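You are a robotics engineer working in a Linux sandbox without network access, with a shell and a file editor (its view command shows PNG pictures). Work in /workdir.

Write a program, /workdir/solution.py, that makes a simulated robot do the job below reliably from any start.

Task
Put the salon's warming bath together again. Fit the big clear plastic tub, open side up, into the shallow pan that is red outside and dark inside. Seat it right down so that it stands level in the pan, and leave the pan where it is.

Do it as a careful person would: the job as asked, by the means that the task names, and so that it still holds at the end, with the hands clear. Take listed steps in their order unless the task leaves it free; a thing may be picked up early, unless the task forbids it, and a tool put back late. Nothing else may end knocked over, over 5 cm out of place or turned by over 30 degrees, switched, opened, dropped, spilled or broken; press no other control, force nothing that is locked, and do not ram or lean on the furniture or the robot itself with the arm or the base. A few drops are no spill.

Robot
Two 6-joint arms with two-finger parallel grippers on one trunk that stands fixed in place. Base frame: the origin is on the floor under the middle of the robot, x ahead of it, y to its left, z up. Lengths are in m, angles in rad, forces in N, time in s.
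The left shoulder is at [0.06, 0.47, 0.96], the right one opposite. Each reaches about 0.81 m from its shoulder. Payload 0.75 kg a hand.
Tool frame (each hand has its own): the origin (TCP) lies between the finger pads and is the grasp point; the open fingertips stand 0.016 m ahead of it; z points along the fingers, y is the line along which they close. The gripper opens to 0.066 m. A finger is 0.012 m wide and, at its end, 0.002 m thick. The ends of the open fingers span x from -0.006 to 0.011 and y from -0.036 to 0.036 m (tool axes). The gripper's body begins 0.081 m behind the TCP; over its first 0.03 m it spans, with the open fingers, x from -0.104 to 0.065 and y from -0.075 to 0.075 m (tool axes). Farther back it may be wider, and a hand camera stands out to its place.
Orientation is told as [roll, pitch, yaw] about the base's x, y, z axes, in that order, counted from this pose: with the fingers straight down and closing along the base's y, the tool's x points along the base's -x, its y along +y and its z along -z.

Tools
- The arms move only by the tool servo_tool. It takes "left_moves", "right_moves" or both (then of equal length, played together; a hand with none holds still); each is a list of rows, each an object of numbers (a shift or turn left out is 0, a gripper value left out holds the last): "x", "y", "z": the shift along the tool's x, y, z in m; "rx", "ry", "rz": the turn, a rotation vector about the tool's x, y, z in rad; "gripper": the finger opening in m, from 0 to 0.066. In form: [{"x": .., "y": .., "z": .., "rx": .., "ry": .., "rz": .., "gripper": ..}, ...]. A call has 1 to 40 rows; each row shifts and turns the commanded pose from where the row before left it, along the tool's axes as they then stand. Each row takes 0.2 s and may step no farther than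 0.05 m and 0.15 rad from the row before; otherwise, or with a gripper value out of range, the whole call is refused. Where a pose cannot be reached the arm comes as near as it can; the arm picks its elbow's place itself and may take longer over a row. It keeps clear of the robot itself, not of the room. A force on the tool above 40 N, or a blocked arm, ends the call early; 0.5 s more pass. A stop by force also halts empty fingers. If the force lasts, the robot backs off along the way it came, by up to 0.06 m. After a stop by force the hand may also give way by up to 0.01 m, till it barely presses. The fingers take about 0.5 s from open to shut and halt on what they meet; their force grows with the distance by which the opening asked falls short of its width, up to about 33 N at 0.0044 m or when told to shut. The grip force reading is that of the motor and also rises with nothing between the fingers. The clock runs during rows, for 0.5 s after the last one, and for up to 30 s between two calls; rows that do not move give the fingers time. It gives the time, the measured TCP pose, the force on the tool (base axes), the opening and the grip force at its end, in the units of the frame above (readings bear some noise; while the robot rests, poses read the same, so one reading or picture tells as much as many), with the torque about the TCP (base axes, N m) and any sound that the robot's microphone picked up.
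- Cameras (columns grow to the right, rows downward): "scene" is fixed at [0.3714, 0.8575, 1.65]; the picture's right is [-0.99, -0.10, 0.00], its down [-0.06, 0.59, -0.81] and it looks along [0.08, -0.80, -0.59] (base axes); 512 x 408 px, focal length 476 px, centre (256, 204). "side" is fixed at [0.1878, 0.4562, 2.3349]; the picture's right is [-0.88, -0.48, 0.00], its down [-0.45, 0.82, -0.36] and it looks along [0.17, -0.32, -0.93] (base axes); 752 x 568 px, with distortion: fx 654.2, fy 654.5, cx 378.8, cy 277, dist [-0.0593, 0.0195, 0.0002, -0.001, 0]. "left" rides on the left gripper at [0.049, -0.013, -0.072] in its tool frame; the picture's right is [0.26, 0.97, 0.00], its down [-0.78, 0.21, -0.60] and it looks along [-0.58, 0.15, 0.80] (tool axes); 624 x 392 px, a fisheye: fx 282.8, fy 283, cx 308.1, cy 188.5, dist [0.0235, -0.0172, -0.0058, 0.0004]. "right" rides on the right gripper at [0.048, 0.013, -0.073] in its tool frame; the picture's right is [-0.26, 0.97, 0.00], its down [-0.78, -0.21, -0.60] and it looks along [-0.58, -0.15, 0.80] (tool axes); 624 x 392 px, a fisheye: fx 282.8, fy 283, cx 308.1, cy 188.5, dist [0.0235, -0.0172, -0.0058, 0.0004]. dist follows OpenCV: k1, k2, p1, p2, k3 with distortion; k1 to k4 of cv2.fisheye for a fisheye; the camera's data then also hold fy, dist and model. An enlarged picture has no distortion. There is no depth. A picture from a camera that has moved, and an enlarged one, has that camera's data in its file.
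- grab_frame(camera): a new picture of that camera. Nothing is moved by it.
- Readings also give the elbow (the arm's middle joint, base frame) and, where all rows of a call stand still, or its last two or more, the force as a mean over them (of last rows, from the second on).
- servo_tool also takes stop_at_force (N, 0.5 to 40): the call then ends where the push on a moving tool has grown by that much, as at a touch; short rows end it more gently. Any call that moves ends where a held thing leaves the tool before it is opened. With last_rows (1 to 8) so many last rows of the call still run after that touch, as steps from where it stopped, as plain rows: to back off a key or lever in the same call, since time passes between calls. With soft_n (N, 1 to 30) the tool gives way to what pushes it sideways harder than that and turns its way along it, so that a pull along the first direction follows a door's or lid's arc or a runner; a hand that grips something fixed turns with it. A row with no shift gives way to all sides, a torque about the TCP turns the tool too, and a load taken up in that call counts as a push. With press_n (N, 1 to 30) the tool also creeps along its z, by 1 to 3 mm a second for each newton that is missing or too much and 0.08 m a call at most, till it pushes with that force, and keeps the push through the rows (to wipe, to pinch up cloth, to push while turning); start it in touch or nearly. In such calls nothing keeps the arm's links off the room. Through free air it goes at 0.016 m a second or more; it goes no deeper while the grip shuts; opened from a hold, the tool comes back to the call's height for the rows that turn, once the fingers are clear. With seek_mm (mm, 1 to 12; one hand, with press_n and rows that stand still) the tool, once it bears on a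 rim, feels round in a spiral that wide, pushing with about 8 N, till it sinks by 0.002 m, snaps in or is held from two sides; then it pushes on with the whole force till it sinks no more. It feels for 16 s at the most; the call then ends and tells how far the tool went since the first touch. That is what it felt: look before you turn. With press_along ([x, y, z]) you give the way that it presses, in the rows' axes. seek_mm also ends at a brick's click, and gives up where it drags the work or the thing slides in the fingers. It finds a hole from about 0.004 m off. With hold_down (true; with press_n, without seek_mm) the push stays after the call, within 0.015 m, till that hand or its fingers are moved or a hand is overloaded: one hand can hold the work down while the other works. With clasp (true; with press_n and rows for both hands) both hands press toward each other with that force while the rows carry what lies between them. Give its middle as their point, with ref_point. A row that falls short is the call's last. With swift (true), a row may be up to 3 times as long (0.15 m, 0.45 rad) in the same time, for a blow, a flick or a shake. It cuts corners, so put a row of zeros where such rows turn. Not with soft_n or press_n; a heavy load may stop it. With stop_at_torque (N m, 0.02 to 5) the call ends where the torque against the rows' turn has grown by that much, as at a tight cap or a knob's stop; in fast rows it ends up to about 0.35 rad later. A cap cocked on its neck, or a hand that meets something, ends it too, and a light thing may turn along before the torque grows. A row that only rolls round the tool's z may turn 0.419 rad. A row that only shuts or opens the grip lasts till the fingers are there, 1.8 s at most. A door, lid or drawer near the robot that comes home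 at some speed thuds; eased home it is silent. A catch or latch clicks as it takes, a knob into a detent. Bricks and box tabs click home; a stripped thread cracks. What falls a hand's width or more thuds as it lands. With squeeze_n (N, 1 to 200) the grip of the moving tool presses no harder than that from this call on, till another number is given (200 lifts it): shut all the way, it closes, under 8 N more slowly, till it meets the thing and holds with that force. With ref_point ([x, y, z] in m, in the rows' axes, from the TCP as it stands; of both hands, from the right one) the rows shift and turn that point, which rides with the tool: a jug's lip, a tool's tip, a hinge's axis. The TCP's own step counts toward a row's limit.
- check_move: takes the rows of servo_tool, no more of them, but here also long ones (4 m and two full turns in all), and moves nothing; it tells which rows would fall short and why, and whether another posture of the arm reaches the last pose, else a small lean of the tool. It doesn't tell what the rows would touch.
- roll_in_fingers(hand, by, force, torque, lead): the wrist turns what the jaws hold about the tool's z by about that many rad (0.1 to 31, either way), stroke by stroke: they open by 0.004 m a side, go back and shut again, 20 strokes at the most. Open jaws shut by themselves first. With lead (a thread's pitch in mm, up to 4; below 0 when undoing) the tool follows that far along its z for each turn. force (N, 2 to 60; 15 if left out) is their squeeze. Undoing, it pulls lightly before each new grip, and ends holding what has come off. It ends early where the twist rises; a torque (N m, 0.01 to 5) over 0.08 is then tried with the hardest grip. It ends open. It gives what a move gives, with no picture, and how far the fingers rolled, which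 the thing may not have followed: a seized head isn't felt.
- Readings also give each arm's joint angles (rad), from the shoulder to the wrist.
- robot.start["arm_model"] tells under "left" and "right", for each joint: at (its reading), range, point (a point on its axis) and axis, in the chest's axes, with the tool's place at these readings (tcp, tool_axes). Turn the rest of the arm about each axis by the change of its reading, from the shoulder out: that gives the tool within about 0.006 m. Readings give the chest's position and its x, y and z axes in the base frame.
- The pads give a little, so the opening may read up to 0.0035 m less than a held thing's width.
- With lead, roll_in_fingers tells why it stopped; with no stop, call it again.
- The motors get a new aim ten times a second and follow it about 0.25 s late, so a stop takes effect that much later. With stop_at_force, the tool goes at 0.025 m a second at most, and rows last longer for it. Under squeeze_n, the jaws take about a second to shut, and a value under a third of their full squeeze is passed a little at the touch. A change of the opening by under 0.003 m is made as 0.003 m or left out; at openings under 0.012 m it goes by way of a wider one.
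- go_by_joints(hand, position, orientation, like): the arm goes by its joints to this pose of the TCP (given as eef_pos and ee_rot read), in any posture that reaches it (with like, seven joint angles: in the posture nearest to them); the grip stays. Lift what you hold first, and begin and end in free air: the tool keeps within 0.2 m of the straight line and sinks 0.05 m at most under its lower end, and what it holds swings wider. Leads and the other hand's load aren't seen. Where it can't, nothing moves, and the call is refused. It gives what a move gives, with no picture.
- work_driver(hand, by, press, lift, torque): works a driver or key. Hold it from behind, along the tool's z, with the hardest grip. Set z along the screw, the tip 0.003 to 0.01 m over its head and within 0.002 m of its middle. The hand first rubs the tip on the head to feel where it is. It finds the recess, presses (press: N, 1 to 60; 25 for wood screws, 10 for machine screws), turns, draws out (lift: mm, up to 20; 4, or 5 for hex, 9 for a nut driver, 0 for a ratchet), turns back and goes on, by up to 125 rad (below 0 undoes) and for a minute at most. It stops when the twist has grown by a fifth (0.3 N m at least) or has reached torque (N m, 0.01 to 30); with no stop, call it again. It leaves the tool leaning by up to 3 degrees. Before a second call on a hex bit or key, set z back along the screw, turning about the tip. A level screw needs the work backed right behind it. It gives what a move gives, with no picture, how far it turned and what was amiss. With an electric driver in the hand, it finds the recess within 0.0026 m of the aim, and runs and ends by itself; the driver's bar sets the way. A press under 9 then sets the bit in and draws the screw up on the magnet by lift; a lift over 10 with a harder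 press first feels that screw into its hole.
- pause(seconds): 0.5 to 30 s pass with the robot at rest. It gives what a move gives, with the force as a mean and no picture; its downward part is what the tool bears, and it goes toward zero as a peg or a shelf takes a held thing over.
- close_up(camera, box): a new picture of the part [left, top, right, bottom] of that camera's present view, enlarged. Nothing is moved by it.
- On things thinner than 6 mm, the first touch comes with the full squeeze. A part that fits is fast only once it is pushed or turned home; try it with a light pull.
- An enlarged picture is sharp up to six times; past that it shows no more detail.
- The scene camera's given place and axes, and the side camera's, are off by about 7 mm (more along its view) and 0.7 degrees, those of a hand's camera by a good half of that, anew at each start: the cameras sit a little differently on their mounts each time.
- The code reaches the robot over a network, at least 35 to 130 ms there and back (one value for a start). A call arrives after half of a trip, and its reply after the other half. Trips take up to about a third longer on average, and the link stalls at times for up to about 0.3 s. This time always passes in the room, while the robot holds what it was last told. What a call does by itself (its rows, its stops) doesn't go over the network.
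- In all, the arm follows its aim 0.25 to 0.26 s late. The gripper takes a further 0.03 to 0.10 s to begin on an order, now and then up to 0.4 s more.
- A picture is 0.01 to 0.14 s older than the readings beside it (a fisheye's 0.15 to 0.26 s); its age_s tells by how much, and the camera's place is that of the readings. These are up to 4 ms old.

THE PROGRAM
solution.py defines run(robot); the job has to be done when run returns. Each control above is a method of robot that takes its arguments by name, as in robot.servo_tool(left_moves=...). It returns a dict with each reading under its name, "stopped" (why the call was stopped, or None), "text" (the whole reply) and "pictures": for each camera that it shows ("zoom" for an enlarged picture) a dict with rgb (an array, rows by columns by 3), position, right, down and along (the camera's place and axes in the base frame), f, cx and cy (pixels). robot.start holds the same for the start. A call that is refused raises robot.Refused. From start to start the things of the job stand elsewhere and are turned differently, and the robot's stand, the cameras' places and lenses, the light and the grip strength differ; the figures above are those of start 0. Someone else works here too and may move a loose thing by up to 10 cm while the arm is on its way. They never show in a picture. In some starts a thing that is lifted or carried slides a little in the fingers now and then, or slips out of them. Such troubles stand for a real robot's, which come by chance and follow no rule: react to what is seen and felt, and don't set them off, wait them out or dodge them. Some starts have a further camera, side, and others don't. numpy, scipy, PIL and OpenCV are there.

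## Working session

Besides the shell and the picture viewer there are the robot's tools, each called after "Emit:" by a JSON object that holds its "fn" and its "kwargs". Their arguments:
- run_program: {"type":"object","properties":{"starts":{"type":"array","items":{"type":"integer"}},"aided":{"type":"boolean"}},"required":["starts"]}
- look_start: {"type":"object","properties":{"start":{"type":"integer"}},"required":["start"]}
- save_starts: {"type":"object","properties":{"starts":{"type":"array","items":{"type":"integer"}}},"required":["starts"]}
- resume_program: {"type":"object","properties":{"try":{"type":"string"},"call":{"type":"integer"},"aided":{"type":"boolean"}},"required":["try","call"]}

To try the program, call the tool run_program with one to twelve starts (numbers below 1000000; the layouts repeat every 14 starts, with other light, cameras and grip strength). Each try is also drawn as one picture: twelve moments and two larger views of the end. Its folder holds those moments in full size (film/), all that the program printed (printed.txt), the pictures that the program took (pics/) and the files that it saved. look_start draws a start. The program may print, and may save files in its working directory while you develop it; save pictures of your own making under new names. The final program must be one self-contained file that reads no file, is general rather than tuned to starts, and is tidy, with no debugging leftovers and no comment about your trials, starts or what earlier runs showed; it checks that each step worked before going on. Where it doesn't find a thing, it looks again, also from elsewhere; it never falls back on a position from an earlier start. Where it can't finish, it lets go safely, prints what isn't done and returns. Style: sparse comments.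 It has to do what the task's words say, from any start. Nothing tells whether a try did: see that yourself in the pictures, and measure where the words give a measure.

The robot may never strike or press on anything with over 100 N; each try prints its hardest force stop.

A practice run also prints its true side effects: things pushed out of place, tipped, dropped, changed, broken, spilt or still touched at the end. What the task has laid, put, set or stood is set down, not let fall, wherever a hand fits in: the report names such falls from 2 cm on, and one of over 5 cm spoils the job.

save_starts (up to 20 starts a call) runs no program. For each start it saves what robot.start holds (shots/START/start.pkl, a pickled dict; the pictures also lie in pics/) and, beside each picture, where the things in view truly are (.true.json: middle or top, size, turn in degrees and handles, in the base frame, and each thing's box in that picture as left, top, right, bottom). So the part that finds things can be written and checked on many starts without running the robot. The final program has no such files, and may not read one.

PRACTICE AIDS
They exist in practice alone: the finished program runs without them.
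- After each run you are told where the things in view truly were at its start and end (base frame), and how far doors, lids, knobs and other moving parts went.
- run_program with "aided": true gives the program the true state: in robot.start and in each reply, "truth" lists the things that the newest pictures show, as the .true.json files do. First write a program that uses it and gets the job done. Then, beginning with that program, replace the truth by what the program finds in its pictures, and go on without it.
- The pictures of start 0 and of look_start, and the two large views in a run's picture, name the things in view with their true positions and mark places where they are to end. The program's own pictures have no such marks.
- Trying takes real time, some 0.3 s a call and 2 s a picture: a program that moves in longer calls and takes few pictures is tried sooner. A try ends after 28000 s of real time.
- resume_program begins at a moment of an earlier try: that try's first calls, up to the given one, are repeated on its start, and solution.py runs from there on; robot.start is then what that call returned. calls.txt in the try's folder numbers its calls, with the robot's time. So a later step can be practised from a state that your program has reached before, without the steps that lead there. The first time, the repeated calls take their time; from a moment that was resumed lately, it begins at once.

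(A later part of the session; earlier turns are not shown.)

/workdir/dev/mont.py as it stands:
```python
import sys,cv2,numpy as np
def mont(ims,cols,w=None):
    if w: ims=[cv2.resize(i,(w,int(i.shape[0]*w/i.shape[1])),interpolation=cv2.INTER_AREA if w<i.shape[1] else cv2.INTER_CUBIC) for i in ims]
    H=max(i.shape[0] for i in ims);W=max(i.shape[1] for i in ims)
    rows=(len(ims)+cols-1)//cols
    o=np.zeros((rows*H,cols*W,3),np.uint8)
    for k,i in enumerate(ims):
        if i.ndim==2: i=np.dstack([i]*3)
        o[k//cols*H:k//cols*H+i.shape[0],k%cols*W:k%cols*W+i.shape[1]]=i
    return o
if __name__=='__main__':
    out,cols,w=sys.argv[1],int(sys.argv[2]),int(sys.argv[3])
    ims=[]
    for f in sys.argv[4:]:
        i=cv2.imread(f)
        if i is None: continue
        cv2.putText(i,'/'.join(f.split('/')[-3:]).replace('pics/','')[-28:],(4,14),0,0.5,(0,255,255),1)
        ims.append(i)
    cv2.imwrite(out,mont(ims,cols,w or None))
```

```bash
cd /workdir; ls; ls dev runs; cat dev/base.py; cat dev/e4.py
```

```text
__pycache__
dev
pics
runs
shots
solution.py
start0
view
dev:
base.py
e1.py
e2.py
e3.py
e4.py
f1.py
mont.py
show.py
summ.py
t1.py
t2.py
t3.py
vis.py

runs:
003_start0
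004_start0
005_start7
006_start12
006_start15
006_start16
006_start18
006_start25
006_start3
import numpy as np, cv2, pickle
from scipy.spatial.transform import Rotation as Rot
R0=np.diag([-1.,1,-1]); UP=np.array([0,0,1.])
def rot_of(rpy): return Rot.from_euler('xyz',rpy).as_matrix()@R0
def rpy_of(R): return Rot.from_matrix(R@R0).as_euler('xyz')
def unit(v):
    v=np.asarray(v,float); return v/np.linalg.norm(v)
def flat(v): return np.array([v[0],v[1],0.])
def turn(v): return cv2.Rodrigues(np.asarray(v,float))[0]
def turn_of(R): return Rot.from_matrix(R).as_rotvec()
def project(c,P):
    P=np.asarray(P,float)-c['position']
    x,y,z=P@c['right'],P@c['down'],P@c['along']
    m=c.get('model'); fy=c.get('fy',c['f'])
    if m=='fisheye':
        r=np.hypot(x,y)+1e-12; t=np.arctan2(r,z); k=c['dist']; t2=t*t
        s=t*(1+t2*(k[0]+t2*(k[1]+t2*(k[2]+t2*k[3]))))/r
        a,b=x*s,y*s
    else:
        a,b=x/z,y/z
        if m=='radial':
            k1,k2,p1,p2,k3=c['dist']; r2=a*a+b*b; s=1+r2*(k1+r2*(k2+r2*k3))
            a,b=a*s+2*p1*a*b+p2*(r2+2*a*a),b*s+p1*(r2+2*b*b)+2*p2*a*b
    return np.stack([c['cx']+c['f']*a,c['cy']+fy*b],-1)
class Kin:
    def __init__(s,start,name):
        m=start['arm_model'][name]; s.use=[0,1,3,4,5,6]
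        C=np.array(start['chest axes']).T; o=np.array(start['chest position'])
        s.at=np.array(m['at'])[s.use]; s.range=np.array(m['range'])[s.use]
        s.point=np.array(m['point'])[s.use]@C.T+o; s.axis=np.array([unit(C@m['axis'][i]) for i in s.use])
        s.tcp=C@m['tcp']+o; s.R=Rot.from_matrix(C@np.array(m['tool_axes']).T).as_matrix(); s.shoulder=s.point[1]
    def fk(s,q):
        R=np.eye(3);t=np.zeros(3);P=[];A=[]
        for p,a,d in zip(s.point,s.axis,q-s.at):
            P.append(R@p+t);A.append(R@a);r=turn(a*d);t=t+R@(p-r@p);R=R@r
        p=R@s.tcp+t;A=np.array(A)
        return p,R@s.R,np.hstack([np.cross(A,p-np.array(P)),A*0.2]).T
    def ik(s,p,R,q):
        for i in range(60):
            p1,R1,J=s.fk(q); e=np.r_[p-p1,0.2*turn_of(R@R1.T)]
            if np.linalg.norm(e)<3e-4: break
            d=np.linalg.solve(J.T@J+1e-4*np.eye(6),J.T@e); d*=min(1,0.3/np.abs(d).max())
            q=np.clip(q+d,s.range[:,0]+0.03,s.range[:,1]-0.03)
        return q,np.linalg.norm(e)
def rows_between(p0,Ra,p1,Rb,step=0.04,ang=0.12,n=None):
    rv=turn_of(Ra.T@Rb)
    n=n or max(1,int(np.ceil(max(np.linalg.norm(p1-p0)/step,np.linalg.norm(rv)/ang))))
    out=[];R=Ra;d=turn(rv/n)
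    for i in range(n):
        s=R.T@(p1-p0)/n
        out.append(dict(zip(('x','y','z','rx','ry','rz'),map(float,[*s,*(rv/n)]))));R=R@d
    return out
LOG=[]
class Arm:
    def __init__(s,robot,name):
        s.r,s.n=robot,name; s.upd(robot.start); s.k=Kin(robot.start,name); s.sign=1 if name=='left' else -1
    def upd(s,o):
        s.o=o; s.p=np.array(o[s.n+'_eef_pos']); s.R=rot_of(o[s.n+'_ee_rot']); s.q=np.array(o[s.n+'_joint angles'])[[0,1,3,4,5,6]]
        s.open=o[s.n+'_opening']; s.F=np.array(o[s.n+'_wrist_force'])
    def rows(s,rows,**k):
        for i in range(0,len(rows),40):
            o=s.r.servo_tool(**{s.n+'_moves':rows[i:i+40]},**k); s.upd(o)
            if o['stopped']: break
        return o
    def go(s,p,R=None,step=0.04,tol=0.003,tries=3,say=True,**k):
        R=s.R if R is None else R; p=np.array(p,float)
        q,e=s.k.ik(p,R,s.q); errs=[]
        for i in range(tries):
            o=s.rows(rows_between(s.p,s.R,p,R,step)+[{}],**k)
            errs.append(((s.p-p)*1000).round(0).tolist())
            if o['stopped'] or np.linalg.norm(s.p-p)<tol: break
        if say: print(s.n,'go',p.round(3),'ik',round(e*1000,1),'err',errs,np.degrees(turn_of(s.R@R.T)).round(1),'F',s.F,'q',s.q.round(2),'open',s.open,o['stopped'] or '')
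        return o
    def grip(s,w,**k): return s.rows([{'gripper':w},{},{}],**k)
def keep(o,tag):
    LOG.append((tag,{k:v for k,v in o.items() if k!='text'})); return o
def dump(name='log.pkl'):
    pickle.dump(LOG,open(name,'wb'))
def truth(o,name):
    for t in o.get('truth',[]):
        if t['name']==name: return t
def true_pan(o):
    t=truth(o,'red pan')
    if 'top' in t: return np.array(t['top'])
    a=np.radians(t['yaw']); return np.array([t['centre'][0]-0.0805*np.cos(a),t['centre'][1]-0.0805*np.sin(a),0.909])
def box_around(c,P,pad=4):
    u=project(c,P); h,w=c['rgb'].shape[:2]
    return [int(max(0,u[:,0].min()-pad)),int(max(0,u[:,1].min()-pad)),int(min(w,u[:,0].max()+pad)),int(min(h,u[:,1].max()+pad))]
def ring(c,r,z,n=64):
    a=np.linspace(0,2*np.pi,n,endpoint=False)
    return np.stack([c[0]+r*np.cos(a),c[1]+r*np.sin(a),np.full(n,z)],1)
def grasp_R(inward,tilt,sign):
    inward=unit([inward[0],inward[1],0])
    z=np.sin(tilt)*inward-np.cos(tilt)*UP
    y=sign*(np.cos(tilt)*inward+np.sin(tilt)*UP)
    return np.stack([np.cross(y,z),y,z],1)
CAM_IN_TOOL={'left':(np.array([0.049,-0.013,-0.072]),unit([-0.58,0.15,0.80])),'right':(np.array([0.048,0.013,-0.073]),unit([-0.58,-0.15,0.80]))}
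def look_R(d,off=np.radians(27)):
    # tool frame whose camera sees direction d between the fingertips
    d=unit(d); y=unit(np.cross(UP,d)); u=np.cross(d,y)
    z=np.cos(off)*d-np.sin(off)*u
    return np.stack([np.cross(y,z),y,z],1)
def tool_of(pic,name):
    s=1 if name=='left' else -1
    M=np.array([[0.26*s,0.97,0],[-0.78,0.21*s,-0.6],[-0.58,0.15*s,0.8]])
    R=Rot.from_matrix(np.array([pic['right'],pic['down'],pic['along']]).T@M).as_matrix()
    return pic['position']-R@CAM_IN_TOOL[name][0],R

def run(robot):
    s=robot.start; keep(s,'start')
    L=Arm(robot,'left'); Rr=Arm(robot,'right')
    k0=int(abs(s['pictures']['scene']['position'][0])*1e4)%3
    OFFS=[[(0,0),(0,0.017),(0,0.025)],[(0,0),(0,-0.02),(-0.03,0)],[(0,0),(-0.02,0),(0,-0.032)]][k0]
    pan=true_pan(s); T=np.radians(25); D=0.028
    def tt(tag,A=None,o=None):
        o=robot.grab_frame(camera='scene')
        if not truth(o,'clear plastic tub'): o=robot.grab_frame(camera='right')
        LOG.append(('truth_'+tag,{'truth':o['truth'],'pictures':{}})); t=truth(o,'clear plastic tub'); c=np.array(t['centre'])
        msg=f"   {tag}: {c} tilt {t['tilt']} yaw {t['yaw']} z {t['foot_top_z']}"
        if truth(o,'red pan'): msg+=f" panmove {((true_pan(o)-true_pan(s))*1000).round(0)[:2]} rel {((c-true_pan(o))*1000).round(0)}"
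        if A: msg+=f" inhand {(A.R.T@(c-A.p)*1000).round(0)} open {A.open} handtilt {np.degrees(np.arccos(-A.R[2,2])):.1f}"
        print(msg); return c
    def pick(A,tub,tag):
        inward=unit(flat(tub-A.k.shoulder)); R=grasp_R(inward,T,A.sign)
        g=tub-inward*0.117; g[2]=tub[2]+0.062; g=g+D*R[:,2]
        A.go(g-(D+0.09)*R[:,2],R,say=False); keep(robot.grab_frame(camera=A.n),tag+'pre0')
        A.go(g-(D+0.04)*R[:,2],R,say=False); keep(robot.grab_frame(camera=A.n),tag+'pre')
        A.go(g,R,step=0.015); A.grip(0); tt('shut',A)
        return g,R
    def pose(A,c,held,inward):
        R=grasp_R(inward,T,A.sign); edge=c-inward*0.075-UP*0.0615
        for e in np.radians(np.arange(0,21,1.)):
            E=turn(np.cross(inward,UP)*e); p=edge+E@(c-R@held-edge)
            q,err=A.k.ik(p+UP*0.012,E@R,A.q)
            if err<1e-3 and q[2]>0.72: break
        print('   lean',np.degrees(e).round())
        return p,E@R
    def views(tag,cams):
        P=np.vstack([ring(pan,.16,1.1),ring(pan,.14,.905)])
        for cam in cams:
            if cam not in s['pictures']: continue
            c=keep(robot.grab_frame(camera=cam),tag+'_'+cam+'_full')['pictures'][cam] if cam in('left','right') else s['pictures'][cam]
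            if cam!='right': keep(robot.close_up(camera=cam,box=box_around(c,P)),tag+'_'+cam)
    def relay(tub):
        g,R=pick(L,tub,'L')
        L.go(g+[0,0,0.025],R,step=0.01,say=False); c=tt('up',L)
        spot=Rr.k.shoulder+0.70*unit(flat(np.array([0.33,0.18,0])-Rr.k.shoulder)); spot[2]=0.966
        inward=unit(flat(spot-L.k.shoulder)); R=grasp_R(inward,T,1); g=spot-inward*0.117; g[2]=1.028; g=g+D*R[:,2]
        L.go(g+[0,0,0.025],R,step=0.02,say=False); L.go(g,R,step=0.005,tries=2,say=False); L.grip(0.066); tub=tt('set',L)
        L.go(g-(D+0.09)*R[:,2],R,step=0.02,tries=1,say=False)
    try:
        tub=tt('start')
        Rr.go([0.28,-0.42,1.15],tries=1,say=False); keep(robot.grab_frame(camera='scene'),'scene0')
        far=np.linalg.norm(flat(tub-Rr.k.shoulder))>0.6
        if far: relay(tub)
        eye=np.array([0.36,0.40,1.27] if far else [0.3,0.15,1.3]); Rv=look_R(pan+[0,0,0.07]-eye)
        L.go(eye-Rv@CAM_IN_TOOL['left'][0],Rv)
        views('bg',['scene','side','left'])
        tub=tt('before')
        g,R=pick(Rr,tub,'R')
        Rr.go(g+[0,0,0.03],R,step=0.01,say=False); c=tt('up',Rr); held=Rr.R.T@(c-Rr.p)
        keep(robot.grab_frame(camera='right'),'Rup')
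        inward=unit(flat(pan-Rr.k.shoulder)); R=grasp_R(inward,T,-1); side=np.cross(UP,inward)
        seat=np.array([pan[0],pan[1],0.9705])
        Rr.go(*pose(Rr,seat-inward*0.2+[0,0,0.095],held,inward),step=0.03,say=False) if far else Rr.go(*pose(Rr,(seat+c)/2*[1,1,0]+[0,0,1.06],held,unit(flat((seat+c)/2-Rr.k.shoulder))),step=0.03,say=False)
        Rr.go(*pose(Rr,seat-inward*0.02+[0,0,0.075],held,inward),step=0.02)
        c=tt('hover',Rr); held=Rr.R.T@(c-Rr.p)
        views('hover',['scene','side','left','right'])
        for k,(a,b) in enumerate(OFFS):
            print('== off',a,b)
            seat=np.array([pan[0],pan[1],0.9705])
            aim=seat+a*inward+b*side
            Rr.go(*pose(Rr,aim+[0,0,0.03],held,inward),step=0.01,tol=0.0015); c=tt('low',Rr); held=Rr.R.T@(c-Rr.p)
            if k==0: views('low',['scene','side','left','right'])
            Rr.go(*pose(Rr,aim,held,inward),step=0.005,tol=0.0015,tries=2); tt('down',Rr)
            Rr.grip(0.04); tub=tt('open',Rr)
            if True:
                Rr.go(Rr.p-0.1*Rr.R[:,2],step=0.02,tries=1,say=False); tub=tt('away'); views('end%d'%k,['scene','side','left','right'])
            if k<len(OFFS)-1:
                g=tub-inward*0.117; g[2]=tub[2]+0.062; g=g+D*R[:,2]
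                Rr.grip(0.066); Rr.go(g,R,step=0.015,say=False); Rr.grip(0); Rr.go(g+[0,0,0.03],R,step=0.01,say=False); c=tt('up',Rr); held=Rr.R.T@(c-Rr.p)
    finally: dump()
```

```bash
cd /workdir; cat dev/vis.py; cat dev/t1.py dev/t2.py dev/t3.py
```

```text
import numpy as np, cv2
from scipy.spatial.transform import Rotation as Rot
from scipy import ndimage as ndi
UP=np.array([0,0,1.])
COUNTER=0.905
TUB_HEIGHT, TUB_RIM, TUB_MOUTH, TUB_FOOT = 0.123, 0.1225, 0.110, 0.078
PAN_RIM, PAN_HEIGHT, PAN_FLOOR = 0.116, 0.050, 0.004
def unit(v):
    v=np.asarray(v,float); return v/np.linalg.norm(v,axis=-1,keepdims=True)
def flat(v): return np.array([v[0],v[1],0.])
def turn(v): return cv2.Rodrigues(np.asarray(v,float))[0]
def turn_of(R): return Rot.from_matrix(R).as_rotvec()
def blur(a,s): return cv2.GaussianBlur(a,(0,0),s)

class View:
    def __init__(self, pic):
        self.pic = pic
        self.eye = np.array(pic['position'], float)
        self.axes = np.array([pic['right'], pic['down'], pic['along']], float)
        rgb = pic['rgb'].astype(np.float32)
        self.size = rgb.shape[1::-1]
        soft = blur(rgb, 0.8)
        grey = soft.mean(2)
        self.white = max(float(np.percentile(grey, 85)), 30.0)
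        self.rgb = rgb / self.white
        self.grey = grey / self.white

    def pixels(self, points):
        pic = self.pic
        x, y, z = np.moveaxis((points - self.eye) @ self.axes.T, -1, 0)
        if pic.get('model') == 'fisheye':
            r = np.hypot(x, y) + 1e-9
            t = np.minimum(np.arctan2(r, z), 1.5)
            s = t * np.polyval([*pic['dist'][::-1], 1], t * t) / r
            a, b = x * s, y * s
        else:
            a, b = np.clip([x, y] / np.maximum(z, 1e-3), -3, 3)
            if pic.get('dist') is not None:
                k1, k2, p1, p2, k3 = pic['dist']
                r2 = np.minimum(a * a + b * b, 1.5)
                s = 1 + r2 * (k1 + r2 * (k2 + r2 * k3))
                a, b = (a * s + 2 * p1 * a * b + p2 * (r2 + 2 * a * a),
                        b * s + 2 * p2 * a * b + p1 * (r2 + 2 * b * b))
        return np.stack([pic['cx'] + pic['f'] * a - 0.5, pic['cy'] + pic.get('fy', pic['f']) * b - 0.5], -1)

    def sample(self, image, px):
        return cv2.remap(image, px.astype(np.float32), None, cv2.INTER_LINEAR, borderValue=0)

CELL=0.003
class Plan:
    """A square grid seen from above."""
    def __init__(self, lo, hi, cell=CELL):
        self.cell=cell
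        self.x, self.y = np.meshgrid(np.arange(lo[0], hi[0], cell), np.arange(lo[1], hi[1], cell))
    def of(self, view, z, image=None):
        px = view.pixels(np.dstack([self.x, self.y, np.full_like(self.x, z)]))
        return view.sample(view.rgb if image is None else image, px)
    def best(self, score):
        i = np.unravel_index(np.argmax(score), score.shape)
        return np.array([self.x[i], self.y[i]]), float(score[i])

def tint(rgb): return np.log((rgb[..., 2] + 0.04) / ((rgb[..., 0] + rgb[..., 1]) / 2 + 0.04))
def redness(rgb): return np.log((rgb[..., 0] + 0.06) / (rgb[..., 1] + 0.06))

def ring_kernel(radius, width, cell=CELL):
    n = int((radius + 3 * width) / cell)
    x, y = np.meshgrid(*[np.arange(-n, n + 1) * cell] * 2)
    r = np.hypot(x, y) + 1e-9
    k = np.exp(-0.5 * ((r - radius) / width) ** 2)
    return [np.float32(k / k.sum() * a) for a in (1, x / r, y / r)]
def corr(a,k): return cv2.filter2D(np.float32(a),-1,k,borderType=cv2.BORDER_CONSTANT)

def ring_score(field, valid, scale, radius):
    gy, gx = np.gradient(field)
    g=np.hypot(gx,gy)
    w = valid / (g + scale)
    k, kx, ky = ring_kernel(radius, 0.003)
    return -(corr(gx * w, kx) + corr(gy * w, ky))

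def tub_map(view, plan, floor):
    rgb = plan.of(view, floor + TUB_HEIGHT, blur(view.rgb,0.8))
    rgb = blur(rgb,1.2)
    t=tint(rgb)
    valid = cv2.erode(np.float32((rgb.mean(2) > 0.4)&(np.abs(redness(rgb))<0.3)), np.ones((5, 5)))
    return ring_score(t, valid, 0.003, TUB_RIM)

def pan_map(view, plan, floor):
    rgb = plan.of(view, floor + PAN_HEIGHT)
    red = blur(redness(rgb), 0.8)
    line = np.tanh(np.maximum(red - cv2.morphologyEx(red, cv2.MORPH_OPEN, np.ones((7, 7))) - 0.03, 0) / 0.1)
    line = cv2.dilate(line,np.ones((3,3)))
    grey = rgb.mean(2)
    dark = (grey < 0.6) & (grey > 0.02) & (red<0.25)
    return corr(line, ring_kernel(PAN_RIM, 0.002)[0]) * corr(dark, ring_kernel(0.07, 0.02)[0])

SEG = 6
def frame(axis):
    a = unit(np.cross([0, 1., 0], axis))
    return np.stack([a, np.cross(axis, a), axis], 1)
def circle(radius, z, n):
    a = np.linspace(0, 2 * np.pi, n * SEG, endpoint=False).reshape(n, SEG)
    return np.stack([radius * np.cos(a), radius * np.sin(a), z + 0 * a], -1)

class Pose:
    """Middle of a round thing's foot and its axis."""
    def __init__(self, foot, axis=UP):
        self.foot, self.axis = np.array(foot, float), unit(axis)
    def world(self, local): return local @ frame(self.axis).T + self.foot
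    def local(self, points): return (points - self.foot) @ frame(self.axis)
    def moved(self, change, pivot):
        R = turn([change[3], change[4], 0])
        return Pose(R @ (self.foot + change[:3] - pivot) + pivot, R @ self.axis)
    @property
    def tilt(self): return np.arccos(min(self.axis[2], 1.0))

WALL_LOW, WALL_TOP = (0.079, 0.008), (0.1105, 0.118)
def tub_outline(eye):
    """Short pieces of edge in the tub's own frame, each with a point on its hazier side."""
    n = 36
    out = circle(1, 0, n)
    slope = (WALL_TOP[0] - WALL_LOW[0]) / (WALL_TOP[1] - WALL_LOW[1])
    limit = (WALL_LOW[0] + slope * (eye[2] - WALL_LOW[1]))
    outside = out.mean(1) @ eye > limit
    near = out.mean(1) @ eye > TUB_RIM
    rim = circle(TUB_RIM, TUB_HEIGHT - 0.001, n)
    rim[near, :, 2] -= 0.002
    parts = [(rim, rim - 0.01 * out)]
    mouth = circle(TUB_MOUTH, TUB_HEIGHT, n)[outside]
    parts.append((mouth, mouth + 0.01 * out[outside]))
    foot = circle(TUB_FOOT, 0.003, n)[outside]
    parts.append((foot, foot + [0, 0, 0.01] - 0.01 * out[outside]))
    if abs(limit) < 0.97*np.hypot(eye[0], eye[1]):
        for s in (-1, 1):
            a = np.arctan2(eye[1], eye[0]) + s * np.arccos(limit / np.hypot(eye[0], eye[1]))
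            z = np.linspace(0.012, 0.096, 4 * SEG).reshape(4, SEG, 1)
            d = np.array([np.cos(a), np.sin(a), 0])
            side = (WALL_LOW[0] + slope * (z - WALL_LOW[1])) * d + z * UP
            parts.append((side, side - 0.01 * d))
    return [np.concatenate(p) for p in zip(*parts)]

def pan_outline(eye):
    return circle(PAN_RIM, PAN_HEIGHT, 36), circle(PAN_RIM + 0.01, PAN_HEIGHT, 36)

def crest(step, scale, width):
    step = np.maximum(step, 0)
    return np.tanh(step / scale) * (step / (ndi.maximum_filter1d(step, 2 * width + 1, 1) + 1e-6)) ** 2

def sides(strip, width):
    mean = ndi.uniform_filter1d(strip, width, 1, mode='nearest')
    return np.roll(mean, width // 2, 1), np.roll(mean, -(width // 2), 1)

def haze_edge(strip):
    bare, hazy = sides(strip, 7)
    a, b = bare.mean(2), hazy.mean(2)
    bluer = tint(hazy) - tint(bare)
    light = crest(bluer, 0.025, 7) * (a > 0.35) * np.exp(-(bluer / 0.16) ** 4 - (np.log((b+0.02) / (a+0.02)) / 0.25) ** 4)
    bare, hazy = sides(strip, 3)
    a, b = bare.mean(2), hazy.mean(2)
    dark = crest(b - a, 0.06, 3) * (a > 0.02) * np.clip((0.6 - a) / 0.15, 0, 1) * np.exp(-((b - a) / 0.35) ** 4)
    return np.maximum(light, dark * DARK)
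DARK=1.0

def red_edge(strip):
    grey, red = sides(strip, 3)
    return crest(redness(red) - redness(grey), 0.08, 3) * (grey.mean(2) < 0.8) * (redness(grey) < 0.35)

def evidence(view, pose, outline, edge, reach, hidden=None):
    local, hint = outline(pose.local(view.eye))
    points = pose.world(local)
    px = view.pixels(points)
    seen = ((px > 2) & (px < np.array(view.size) - 3)).all((1, 2))
    if hidden: seen &= ~hidden(view.eye, points.mean(1))
    if seen.sum() < 3: return None
    local, points, px = local[seen], points[seen], px[seen]
    normal = unit(np.gradient(px, axis=1)[..., ::-1] * [1, -1] + 1e-9)
    normal *= np.sign(((view.pixels(pose.world(hint[seen])) - px) * normal).sum((1, 2)))[:, None, None]
    span = np.linalg.norm(points.mean(1) - view.eye, axis=1)
    pitch = np.maximum(view.pic['f'] * 0.001 / span, 0.6)
    n = int(reach / 0.001) + 10
    grid = px[:, :, None] + (normal * pitch[:, None, None])[:, :, None] * np.arange(-n, n + 1)[:, None]
    length = np.linalg.norm(px[:, -1] - px[:, 0], axis=1)
    rgb = view.soft(np.median(length) / SEG / 2.5)
    strip = view.sample(rgb, grid.reshape(-1, 2 * n + 1, 2)).reshape(len(px), SEG, -1, 3).mean(1)
    response = edge(strip)
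    response[:, :7] = response[:, -7:] = 0
    return local.mean(1)*0+local[:, SEG//2], normal[:, SEG // 2] / pitch[:, None], response

def _soft(self,s):
    return blur(self.rgb,float(np.clip(s,0.5,1.5)))
View.soft=_soft

def fit(views, start, outline, edge, spread, pivot=None, reach=0.03, hidden=None, rounds=3):
    """Best pose near start, and per view the strength of the outline there."""
    rng = np.random.default_rng(0)
    spread = np.array(spread, float)
    pivot = start.foot if pivot is None else pivot
    change = np.zeros(5)
    for reach in np.geomspace(reach, 0.008, rounds):
        pose = start.moved(change, pivot)
        slopes, responses, owner = [], [], []
        for i, view in enumerate(views):
            found = evidence(view, pose, outline, edge, reach, hidden)
            if found is None: continue
            local, normal, response = found
            px = view.pixels(pose.world(local))
            slopes.append(np.stack([((view.pixels(start.moved(change + d, pivot).world(local)) - px) * normal).sum(1) / 1e-4 for d in np.eye(5) * 1e-4], 1))
            responses.append(response); owner += [i] * len(local)
        if not slopes: return start, np.zeros(len(views)), np.zeros(len(views))
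        J, response, owner = np.vstack(slopes), np.vstack(responses), np.array(owner)
        rows, mid = np.arange(len(J)), response.shape[1] // 2
        def at(table, steps):
            u = np.clip(steps @ J.T + mid, 0, 2 * mid - 1e-3)
            i = u.astype(int)
            return table[rows, i] * (1 - (u - i)) + table[rows, i + 1] * (u - i)
        elite = np.zeros((1, 5))
        for width in np.geomspace(reach * 500, 0.4, 9):
            cov = np.linalg.inv(J.T @ J / len(J) / width ** 2 + np.diag(spread ** -2.0))
            steps = elite[rng.integers(len(elite), size=900)] + rng.standard_normal((900, 5)) @ np.linalg.cholesky(cov).T
            steps = np.vstack([elite, steps])
            table = ndi.gaussian_filter1d(response, max(width / 5, 0.8), 1)
            value = 2 * at(table, steps).sum(1) - 0.5 * (((change + steps) / spread) ** 2).sum(1)
            elite = steps[np.argsort(-value)[:25]]
        change = change + elite[0]
    hit = at(ndi.maximum_filter1d(response, 3, 1), elite[:1])[0]
    return start.moved(change, pivot), np.bincount(owner, hit, len(views)), np.bincount(owner, minlength=len(views))

def draw(view, pose, outline, im=None, col=(0,255,0)):
    im = view.pic['rgb'][..., ::-1].copy() if im is None else im
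    for p in view.pixels(pose.world(outline(pose.local(view.eye))[0]))[:, ::3].reshape(-1, 2):
        cv2.circle(im, (int(p[0] * 16), int(p[1] * 16)), 14, col, -1, cv2.LINE_AA, 4)
    return im

def anchored(view, pan, spread, reach=0.03):
    """The view with its camera moved so that the pan's rim shows just where the pan is taken to be."""
    seen, hit, n = fit([view], pan, pan_outline, red_edge, spread, reach=reach)
    R = turn(np.cross(seen.axis, pan.axis))
    top = lambda p: p.foot + PAN_HEIGHT * p.axis
    view.eye = R @ (view.eye - top(seen)) + top(pan)
    view.axes = view.axes @ R.T
    return seen, hit[0], n[0]

def behind_pan(pan):
    def hidden(eye, points):
        top = pan.foot[2] + PAN_HEIGHT
        cross = points + (eye - points) * ((top - points[:, 2]) / (eye[2] - points[:, 2]))[:, None]
        return (points[:, 2] < top) & (np.linalg.norm((cross - pan.foot)[:, :2], axis=1) > PAN_RIM - 0.002)
    return hidden
import sys,glob,pickle,json,os,time; sys.path.insert(0,'dev')
from vis import *
from base import true_pan
def second(plan,s,p,r=0.06):
    s=np.where(np.hypot(plan.x-p[0],plan.y-p[1])>r,s,-1); return plan.best(s)
plan=Plan((0.05,-1.15),(1.1,1.15))
for n in sorted(int(a) for a in os.listdir('shots')):
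    s=pickle.load(open(f'shots/{n}/start.pkl','rb')); th={}
    for f in glob.glob(f'shots/{n}/pics/*.true.json'):
        for t in json.load(open(f))['things']:
            if t['name'] not in th or 'top' in t: th[t['name']]=t
    tub=np.array(th['clear plastic tub']['centre'][:2]); pan=true_pan({'truth':list(th.values())})[:2]
    msg=f'{n:3d}'
    for fn,tr,cams in((tub_map,tub,('scene','side','left')),(pan_map,pan,('scene','side'))):
        for c in cams:
            if n%14==1 and c=='left': c='right'
            t0=time.time(); m=fn(View(s['pictures'][c]),plan,COUNTER); p,v=plan.best(m); p2,v2=second(plan,m,p)
            e=np.clip((p-tr)*1000,-999,999)
            msg+=f' | {e[0]:4.0f} {e[1]:4.0f} {v:.2f} {v2:.2f}'
        msg+=' |'
    print(msg)
print(time.time()-t0)
import sys,glob,pickle,json,os,time; sys.path.insert(0,'dev')
from vis import *
import vis
from base import true_pan, truth, rot_of, tool_of
from mont import mont
np.set_printoptions(suppress=True,linewidth=200)
ims=[]
for d in sorted(glob.glob('runs/006*')):
    L=pickle.load(open(d+'/log.pkl','rb'))
    for t,o in L:
        if t[1:4]=='pre':
            name={'L':'left','R':'right'}[t[0]]; tr=truth(o,'clear plastic tub')
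            if not tr: continue
            v=View(o['pictures'][name]); c=np.array(tr['centre']); c[2]=COUNTER; tcp=tool_of(v.pic,name)[0]
            t0=time.time()
            p,h,n=fit([v],Pose(c+[0.01,0.01,0]),tub_outline,haze_edge,[0.03,0.03,0.005,0.06,0.06],pivot=tcp,reach=0.04)
            g=unit(flat(tcp-c))*0.117
            e=p.world(g+[0,0,TUB_HEIGHT])-(c+g+[0,0,TUB_HEIGHT])
            print(d[-7:],t,'rim err',(e*1000).round(),'axis',np.degrees(p.axis[:2]).round(1),h.round(1),n,round(time.time()-t0,2))
            if t.endswith('pre'): ims.append(draw(v,p,tub_outline)[:260,60:570])
cv2.imwrite('view/a.png',mont(ims,3))
import sys,glob,pickle,json,os,time; sys.path.insert(0,'dev')
from vis import *
import vis
from base import true_pan, truth, rot_of, tool_of
from mont import mont
np.set_printoptions(suppress=True,linewidth=200)
def cases():
    for d in sorted(glob.glob('runs/006*')):
        if '16' in d[-2:]: continue
        L=pickle.load(open(d+'/log.pkl','rb')); G={}
        for t,o in L:
            k=t.split('_')[0]
            if k in('hover','low','end0','end1','end2') and (not t.endswith('_full') or 'right' in t):
                G.setdefault(k,{})[t.split('_')[1]]=o
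        for k,g in G.items():
            T={'truth':sum([o['truth'] for o in g.values()],[])}
            tub=truth(T,'clear plastic tub'); pan=true_pan({'truth':sorted(T['truth'],key=lambda t:'top' not in t)}); pan[2]=COUNTER
            yield d[-7:],k,{c:list(o['pictures'].values())[0] for c,o in g.items()},tub,pan
if __name__=='__main__':
  L=pickle.load(open('runs/006_start15/log.pkl','rb'))
  print([(t,truth(o,'clear plastic tub')['centre']) for t,o in L if 'pre' in t])
  ims=[]
  for d,k,pics,tub,pan in cases():
    pan=Pose(pan); V={}; msg=''
    for c,p in pics.items():
        v=View(p); s,h,n=anchored(v,pan,[0.02,0.02,0.02,0.06,0.06] if c in('left','right') else [0.02,0.02,0.012,0.012,0.012],0.04); V[c]=v
        msg+=f' {c[:2]} {h:.0f}/{n}'
        if k=='hover': print('    ',c,((s.foot-pan.foot)*1000).round(),np.degrees(s.axis[:2]).round(1))
    c=np.array(tub['centre']); st=Pose(c-[0.005,-0.005,0.0615])
    out=''
    for cams in (list(V),['scene','left','right'],['scene','left'],['right']):
        p,h,n=fit([V[c_] for c_ in cams],st,tub_outline,haze_edge,[0.015,0.015,0.01,0.1,0.1],pivot=c,hidden=behind_pan(pan))
        out+=f' | {((p.world(np.array([0,0,0.0615]))-c)*1000).round()} {np.degrees(p.tilt):.0f}'
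        if cams==list(V):
            out+=' '+' '.join(f'{a:.0f}/{b}' for a,b in zip(h,n))
            if k=='low' and d[-2:] in('t3','18'):
                ims+=[cv2.resize(draw(v,pan,pan_outline,draw(v,p,tub_outline),(255,255,0)),None,fx=(f:=480/v.size[0]),fy=f,interpolation=cv2.INTER_AREA) for v in V.values()]
    print(d,k,msg,'tilt',tub['tilt'],out)
  cv2.imwrite('view/a.png',mont(ims,4))
```

View /workdir/start0/pics/000_scene.png

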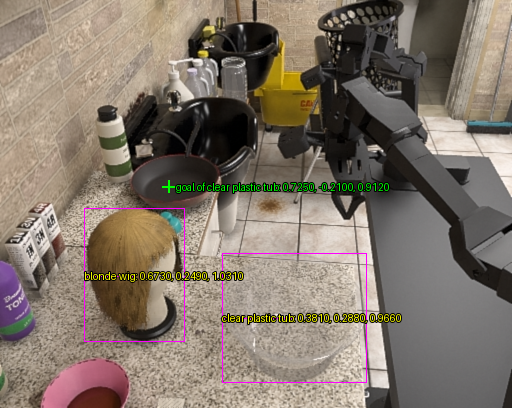

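```bash
cd /workdir; cat dev/mont.py dev/summ.py; python3 dev/t1.py; ls shots/0 shots/0/pics; cat shots/0/pics/*scene*.true.json | head -c 3000
```

```text
import sys,cv2,numpy as np
def mont(ims,cols,w=None):
    if w: ims=[cv2.resize(i,(w,int(i.shape[0]*w/i.shape[1])),interpolation=cv2.INTER_AREA if w<i.shape[1] else cv2.INTER_CUBIC) for i in ims]
    H=max(i.shape[0] for i in ims);W=max(i.shape[1] for i in ims)
    rows=(len(ims)+cols-1)//cols
    o=np.zeros((rows*H,cols*W,3),np.uint8)
    for k,i in enumerate(ims):
        if i.ndim==2: i=np.dstack([i]*3)
        o[k//cols*H:k//cols*H+i.shape[0],k%cols*W:k%cols*W+i.shape[1]]=i
    return o
if __name__=='__main__':
    out,cols,w=sys.argv[1],int(sys.argv[2]),int(sys.argv[3])
    ims=[]
    for f in sys.argv[4:]:
        i=cv2.imread(f)
        if i is None: continue
        cv2.putText(i,'/'.join(f.split('/')[-3:]).replace('pics/','')[-28:],(4,14),0,0.5,(0,255,255),1)
        ims.append(i)
    cv2.imwrite(out,mont(ims,cols,w or None))
import pickle, json, glob, sys, numpy as np, cv2, os
ss=[int(a) for a in sys.argv[1:]]
ims=[]
for n in ss:
    if not os.path.exists(f'shots/{n}'): continue
    s=pickle.load(open(f'shots/{n}/start.pkl','rb'))
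    th={}
    for f in glob.glob(f'shots/{n}/pics/*.true.json'):
        for t in json.load(open(f))['things']: th[t['name']]=t
    print('==',n,list(s['pictures']), s['left_eef_pos'], s['right_eef_pos'], s['chest position'], s['pictures']['scene']['position'], s['pictures']['scene']['rgb'].shape, s['pictures']['scene']['f'])
    for k,t in th.items():
        print('   ',k,t.get('centre',t.get('top')),t.get('size'),t.get('yaw'),t.get('tilt'),t.get('foot_top_z'))
  0 |  -16    2 0.47 0.31 |    8  -10 0.48 0.32 |   -4   11 0.33 0.30 | |  -27   14 0.77 0.14 |   12  -13 0.77 0.19 |
  1 |  -47  305 0.27 0.24 |  -14   -4 0.58 0.31 |  328 -352 0.29 0.26 | |  -21   -5 0.61 0.21 |  -12   -2 0.80 0.14 |
  2 |    5   13 0.40 0.23 |  -10   -8 0.46 0.22 |    5    1 0.28 0.27 | |    0   20 0.81 0.24 |  -12   -7 0.79 0.11 |
  3 |   10   -0 0.31 0.29 |   -5   -0 0.43 0.30 |  -26   -3 0.38 0.33 | |   14   -1 0.80 0.17 |   -7    5 0.85 0.23 |
  5 |  411  495 0.35 0.31 |   -9   -0 0.49 0.34 |  -12   -6 0.41 0.27 | |    6  -19 0.88 0.16 |   -9    5 0.85 0.24 |
  6 |   -2   -6 0.53 0.29 |    1    9 0.38 0.31 |  -14   -9 0.30 0.28 | |   -6    3 0.87 0.12 |   -3   12 0.82 0.30 |
  7 |    1   11 0.40 0.36 |   -2    2 0.48 0.23 |   -5   -7 0.44 0.32 | |   -6   15 0.81 0.14 |   -6   -0 0.79 0.10 |
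  8 |   11 -999 0.33 0.30 |   -4   -4 0.48 0.29 |    5   11 0.33 0.33 | |   -9   33 0.86 0.24 |   -3   -0 0.85 0.14 |
  9 |  433  492 0.33 0.30 |    1    3 0.50 0.25 |    4   -6 0.38 0.34 | |    9  -18 0.83 0.12 |    0    3 0.83 0.30 |
 10 |    8   -4 0.51 0.30 |   -4   -1 0.51 0.26 |  -10  -13 0.50 0.33 | |   15   -9 0.68 0.19 |   -3    3 0.81 0.21 |
 11 |   59 -999 0.34 0.31 |    5   -7 0.42 0.29 |  -13    5 0.47 0.35 | |   18  -15 0.59 0.19 |    9   -0 0.75 0.17 |
 12 |  446 -168 0.37 0.36 |    5   -0 0.58 0.30 |  -10   -0 0.44 0.33 | |  -15   -5 0.86 0.14 |    3    4 0.78 0.19 |
 13 |    9   12 0.56 0.29 |    0   -6 0.47 0.30 |   -3   -0 0.35 0.32 | |    8   16 0.75 0.14 |   -1   -5 0.81 0.09 |
 14 |   -4   11 0.53 0.34 |   -1   -1 0.48 0.22 |    8    8 0.27 0.27 | |   -3   23 0.82 0.19 |    0    2 0.81 0.19 |
 15 |  316 -364 0.39 0.29 |    7   -4 0.47 0.26 |  337 -346 0.31 0.24 | |    4   -2 0.83 0.13 |    1   -2 0.77 0.17 |
 16 |    5  -11 0.38 0.36 |   20    4 0.40 0.25 |    2   -5 0.32 0.30 | |   12  -19 0.63 0.18 |   18    5 0.74 0.26 |
 17 |   -8    9 0.33 0.29 |   -5   -3 0.48 0.24 |  -14   -6 0.44 0.34 | |  -19   11 0.78 0.26 |  -10    2 0.84 0.15 |
 18 |  391  617 0.45 0.43 |   -2   -4 0.45 0.27 |    1  -10 0.37 0.35 | |    9   -0 0.81 0.16 |   -3   -3 0.81 0.15 |
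 19 |  159 -147 0.35 0.35 |    3   -6 0.56 0.30 |  -21   -0 0.43 0.33 | |   -9    8 0.78 0.19 |    6   -7 0.78 0.18 |
 20 |   -5    6 0.43 0.34 |    7    9 0.42 0.25 |  -17   -9 0.40 0.34 | |   -6    3 0.73 0.21 |    6   12 0.84 0.16 |
 21 |   -2   23 0.39 0.30 |   -2    5 0.57 0.29 |  -11   -1 0.42 0.36 | |  -12   27 0.77 0.28 |    3    6 0.77 0.18 |
 22 |   -1  -10 0.40 0.31 |   11    5 0.38 0.29 |  575 -121 0.29 0.26 | |    3   -6 0.86 0.12 |   15   -0 0.76 0.32 |
 23 |    1   15 0.34 0.33 |   -8    3 0.46 0.33 |  529 -129 0.38 0.37 | |    6   15 0.78 0.18 |  -15    9 0.81 0.21 |
 24 |   -1   -7 0.47 0.32 |    8   -7 0.48 0.22 |   -4  -19 0.42 0.30 | |   -6   -9 0.76 0.24 |    6   -0 0.81 0.13 |
 25 |    2 -999 0.36 0.33 |    2    5 0.41 0.27 |   -7   -7 0.36 0.32 | |   -9   24 0.69 0.16 |    0    6 0.73 0.18 |
 26 |    8   18 0.65 0.29 |   -1    3 0.38 0.31 |  -10   -3 0.43 0.29 | |    3   31 0.74 0.19 |   -6    1 0.87 0.16 |
 27 |  -18  -24 0.32 0.32 |    6    9 0.49 0.26 |    3    6 0.34 0.25 | |   -4  -14 0.83 0.10 |    5   16 0.80 0.20 |
 28 |  -13   20 0.39 0.36 |   -1   -4 0.51 0.23 |  491   53 0.30 0.28 | |  -21   26 0.79 0.18 |   -6   -1 0.82 0.21 |
 29 |  133  -88 0.30 0.25 |    7    2 0.38 0.28 |   -5   -1 0.40 0.28 | |   -5  -14 0.56 0.11 |   10    7 0.77 0.20 |
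 32 |    8   -3 0.46 0.28 |   -7  -12 0.56 0.30 |  524 -222 0.33 0.30 | |   12   -3 0.73 0.33 |  -12   -6 0.81 0.18 |
 43 |  229 -409 0.32 0.27 |   -2   -4 0.42 0.25 |  481 -133 0.34 0.31 | |  -12    7 0.57 0.20 |    0    4 0.79 0.28 |
0.1486372947692871
shots/0:
pics
start.pkl

shots/0/pics:
000_left.json
000_left.png
000_left.true.json
000_right.json
000_right.png
000_right.true.json
000_scene.json
000_scene.png
000_scene.true.json
000_side.json
000_side.png
000_side.true.json
{"time_s": 0.0, "things": [{"name": "clear plastic tub", "centre": [0.381, 0.288, 0.966], "size": [0.248, 0.242, 0.123], "yaw": -1.0, "tilt": 0, "foot_top_z": [0.905, 1.028], "box": [222, 253, 366, 382]}, {"name": "red pan", "top": [0.725, -0.21, 0.909], "size": [0.145, 0.145], "yaw": -92.0}, {"name": "blonde wig", "centre": [0.673, 0.249, 1.031], "size": [0.165, 0.159, 0.253], "yaw": -105.0, "tilt": 0, "foot_top_z": [0.905, 1.158], "box": [84, 208, 184, 341]}, {"name": "top perm drawer", "centre": [0.436, 0.262, 0.757], "handles": [[0.237, 0.262, 0.776]], "moves": "slides", "axis": [-1.0, 0.0, 0.0], "now": 0.0, "shut_open": [0.0, 0.352]}]}
```

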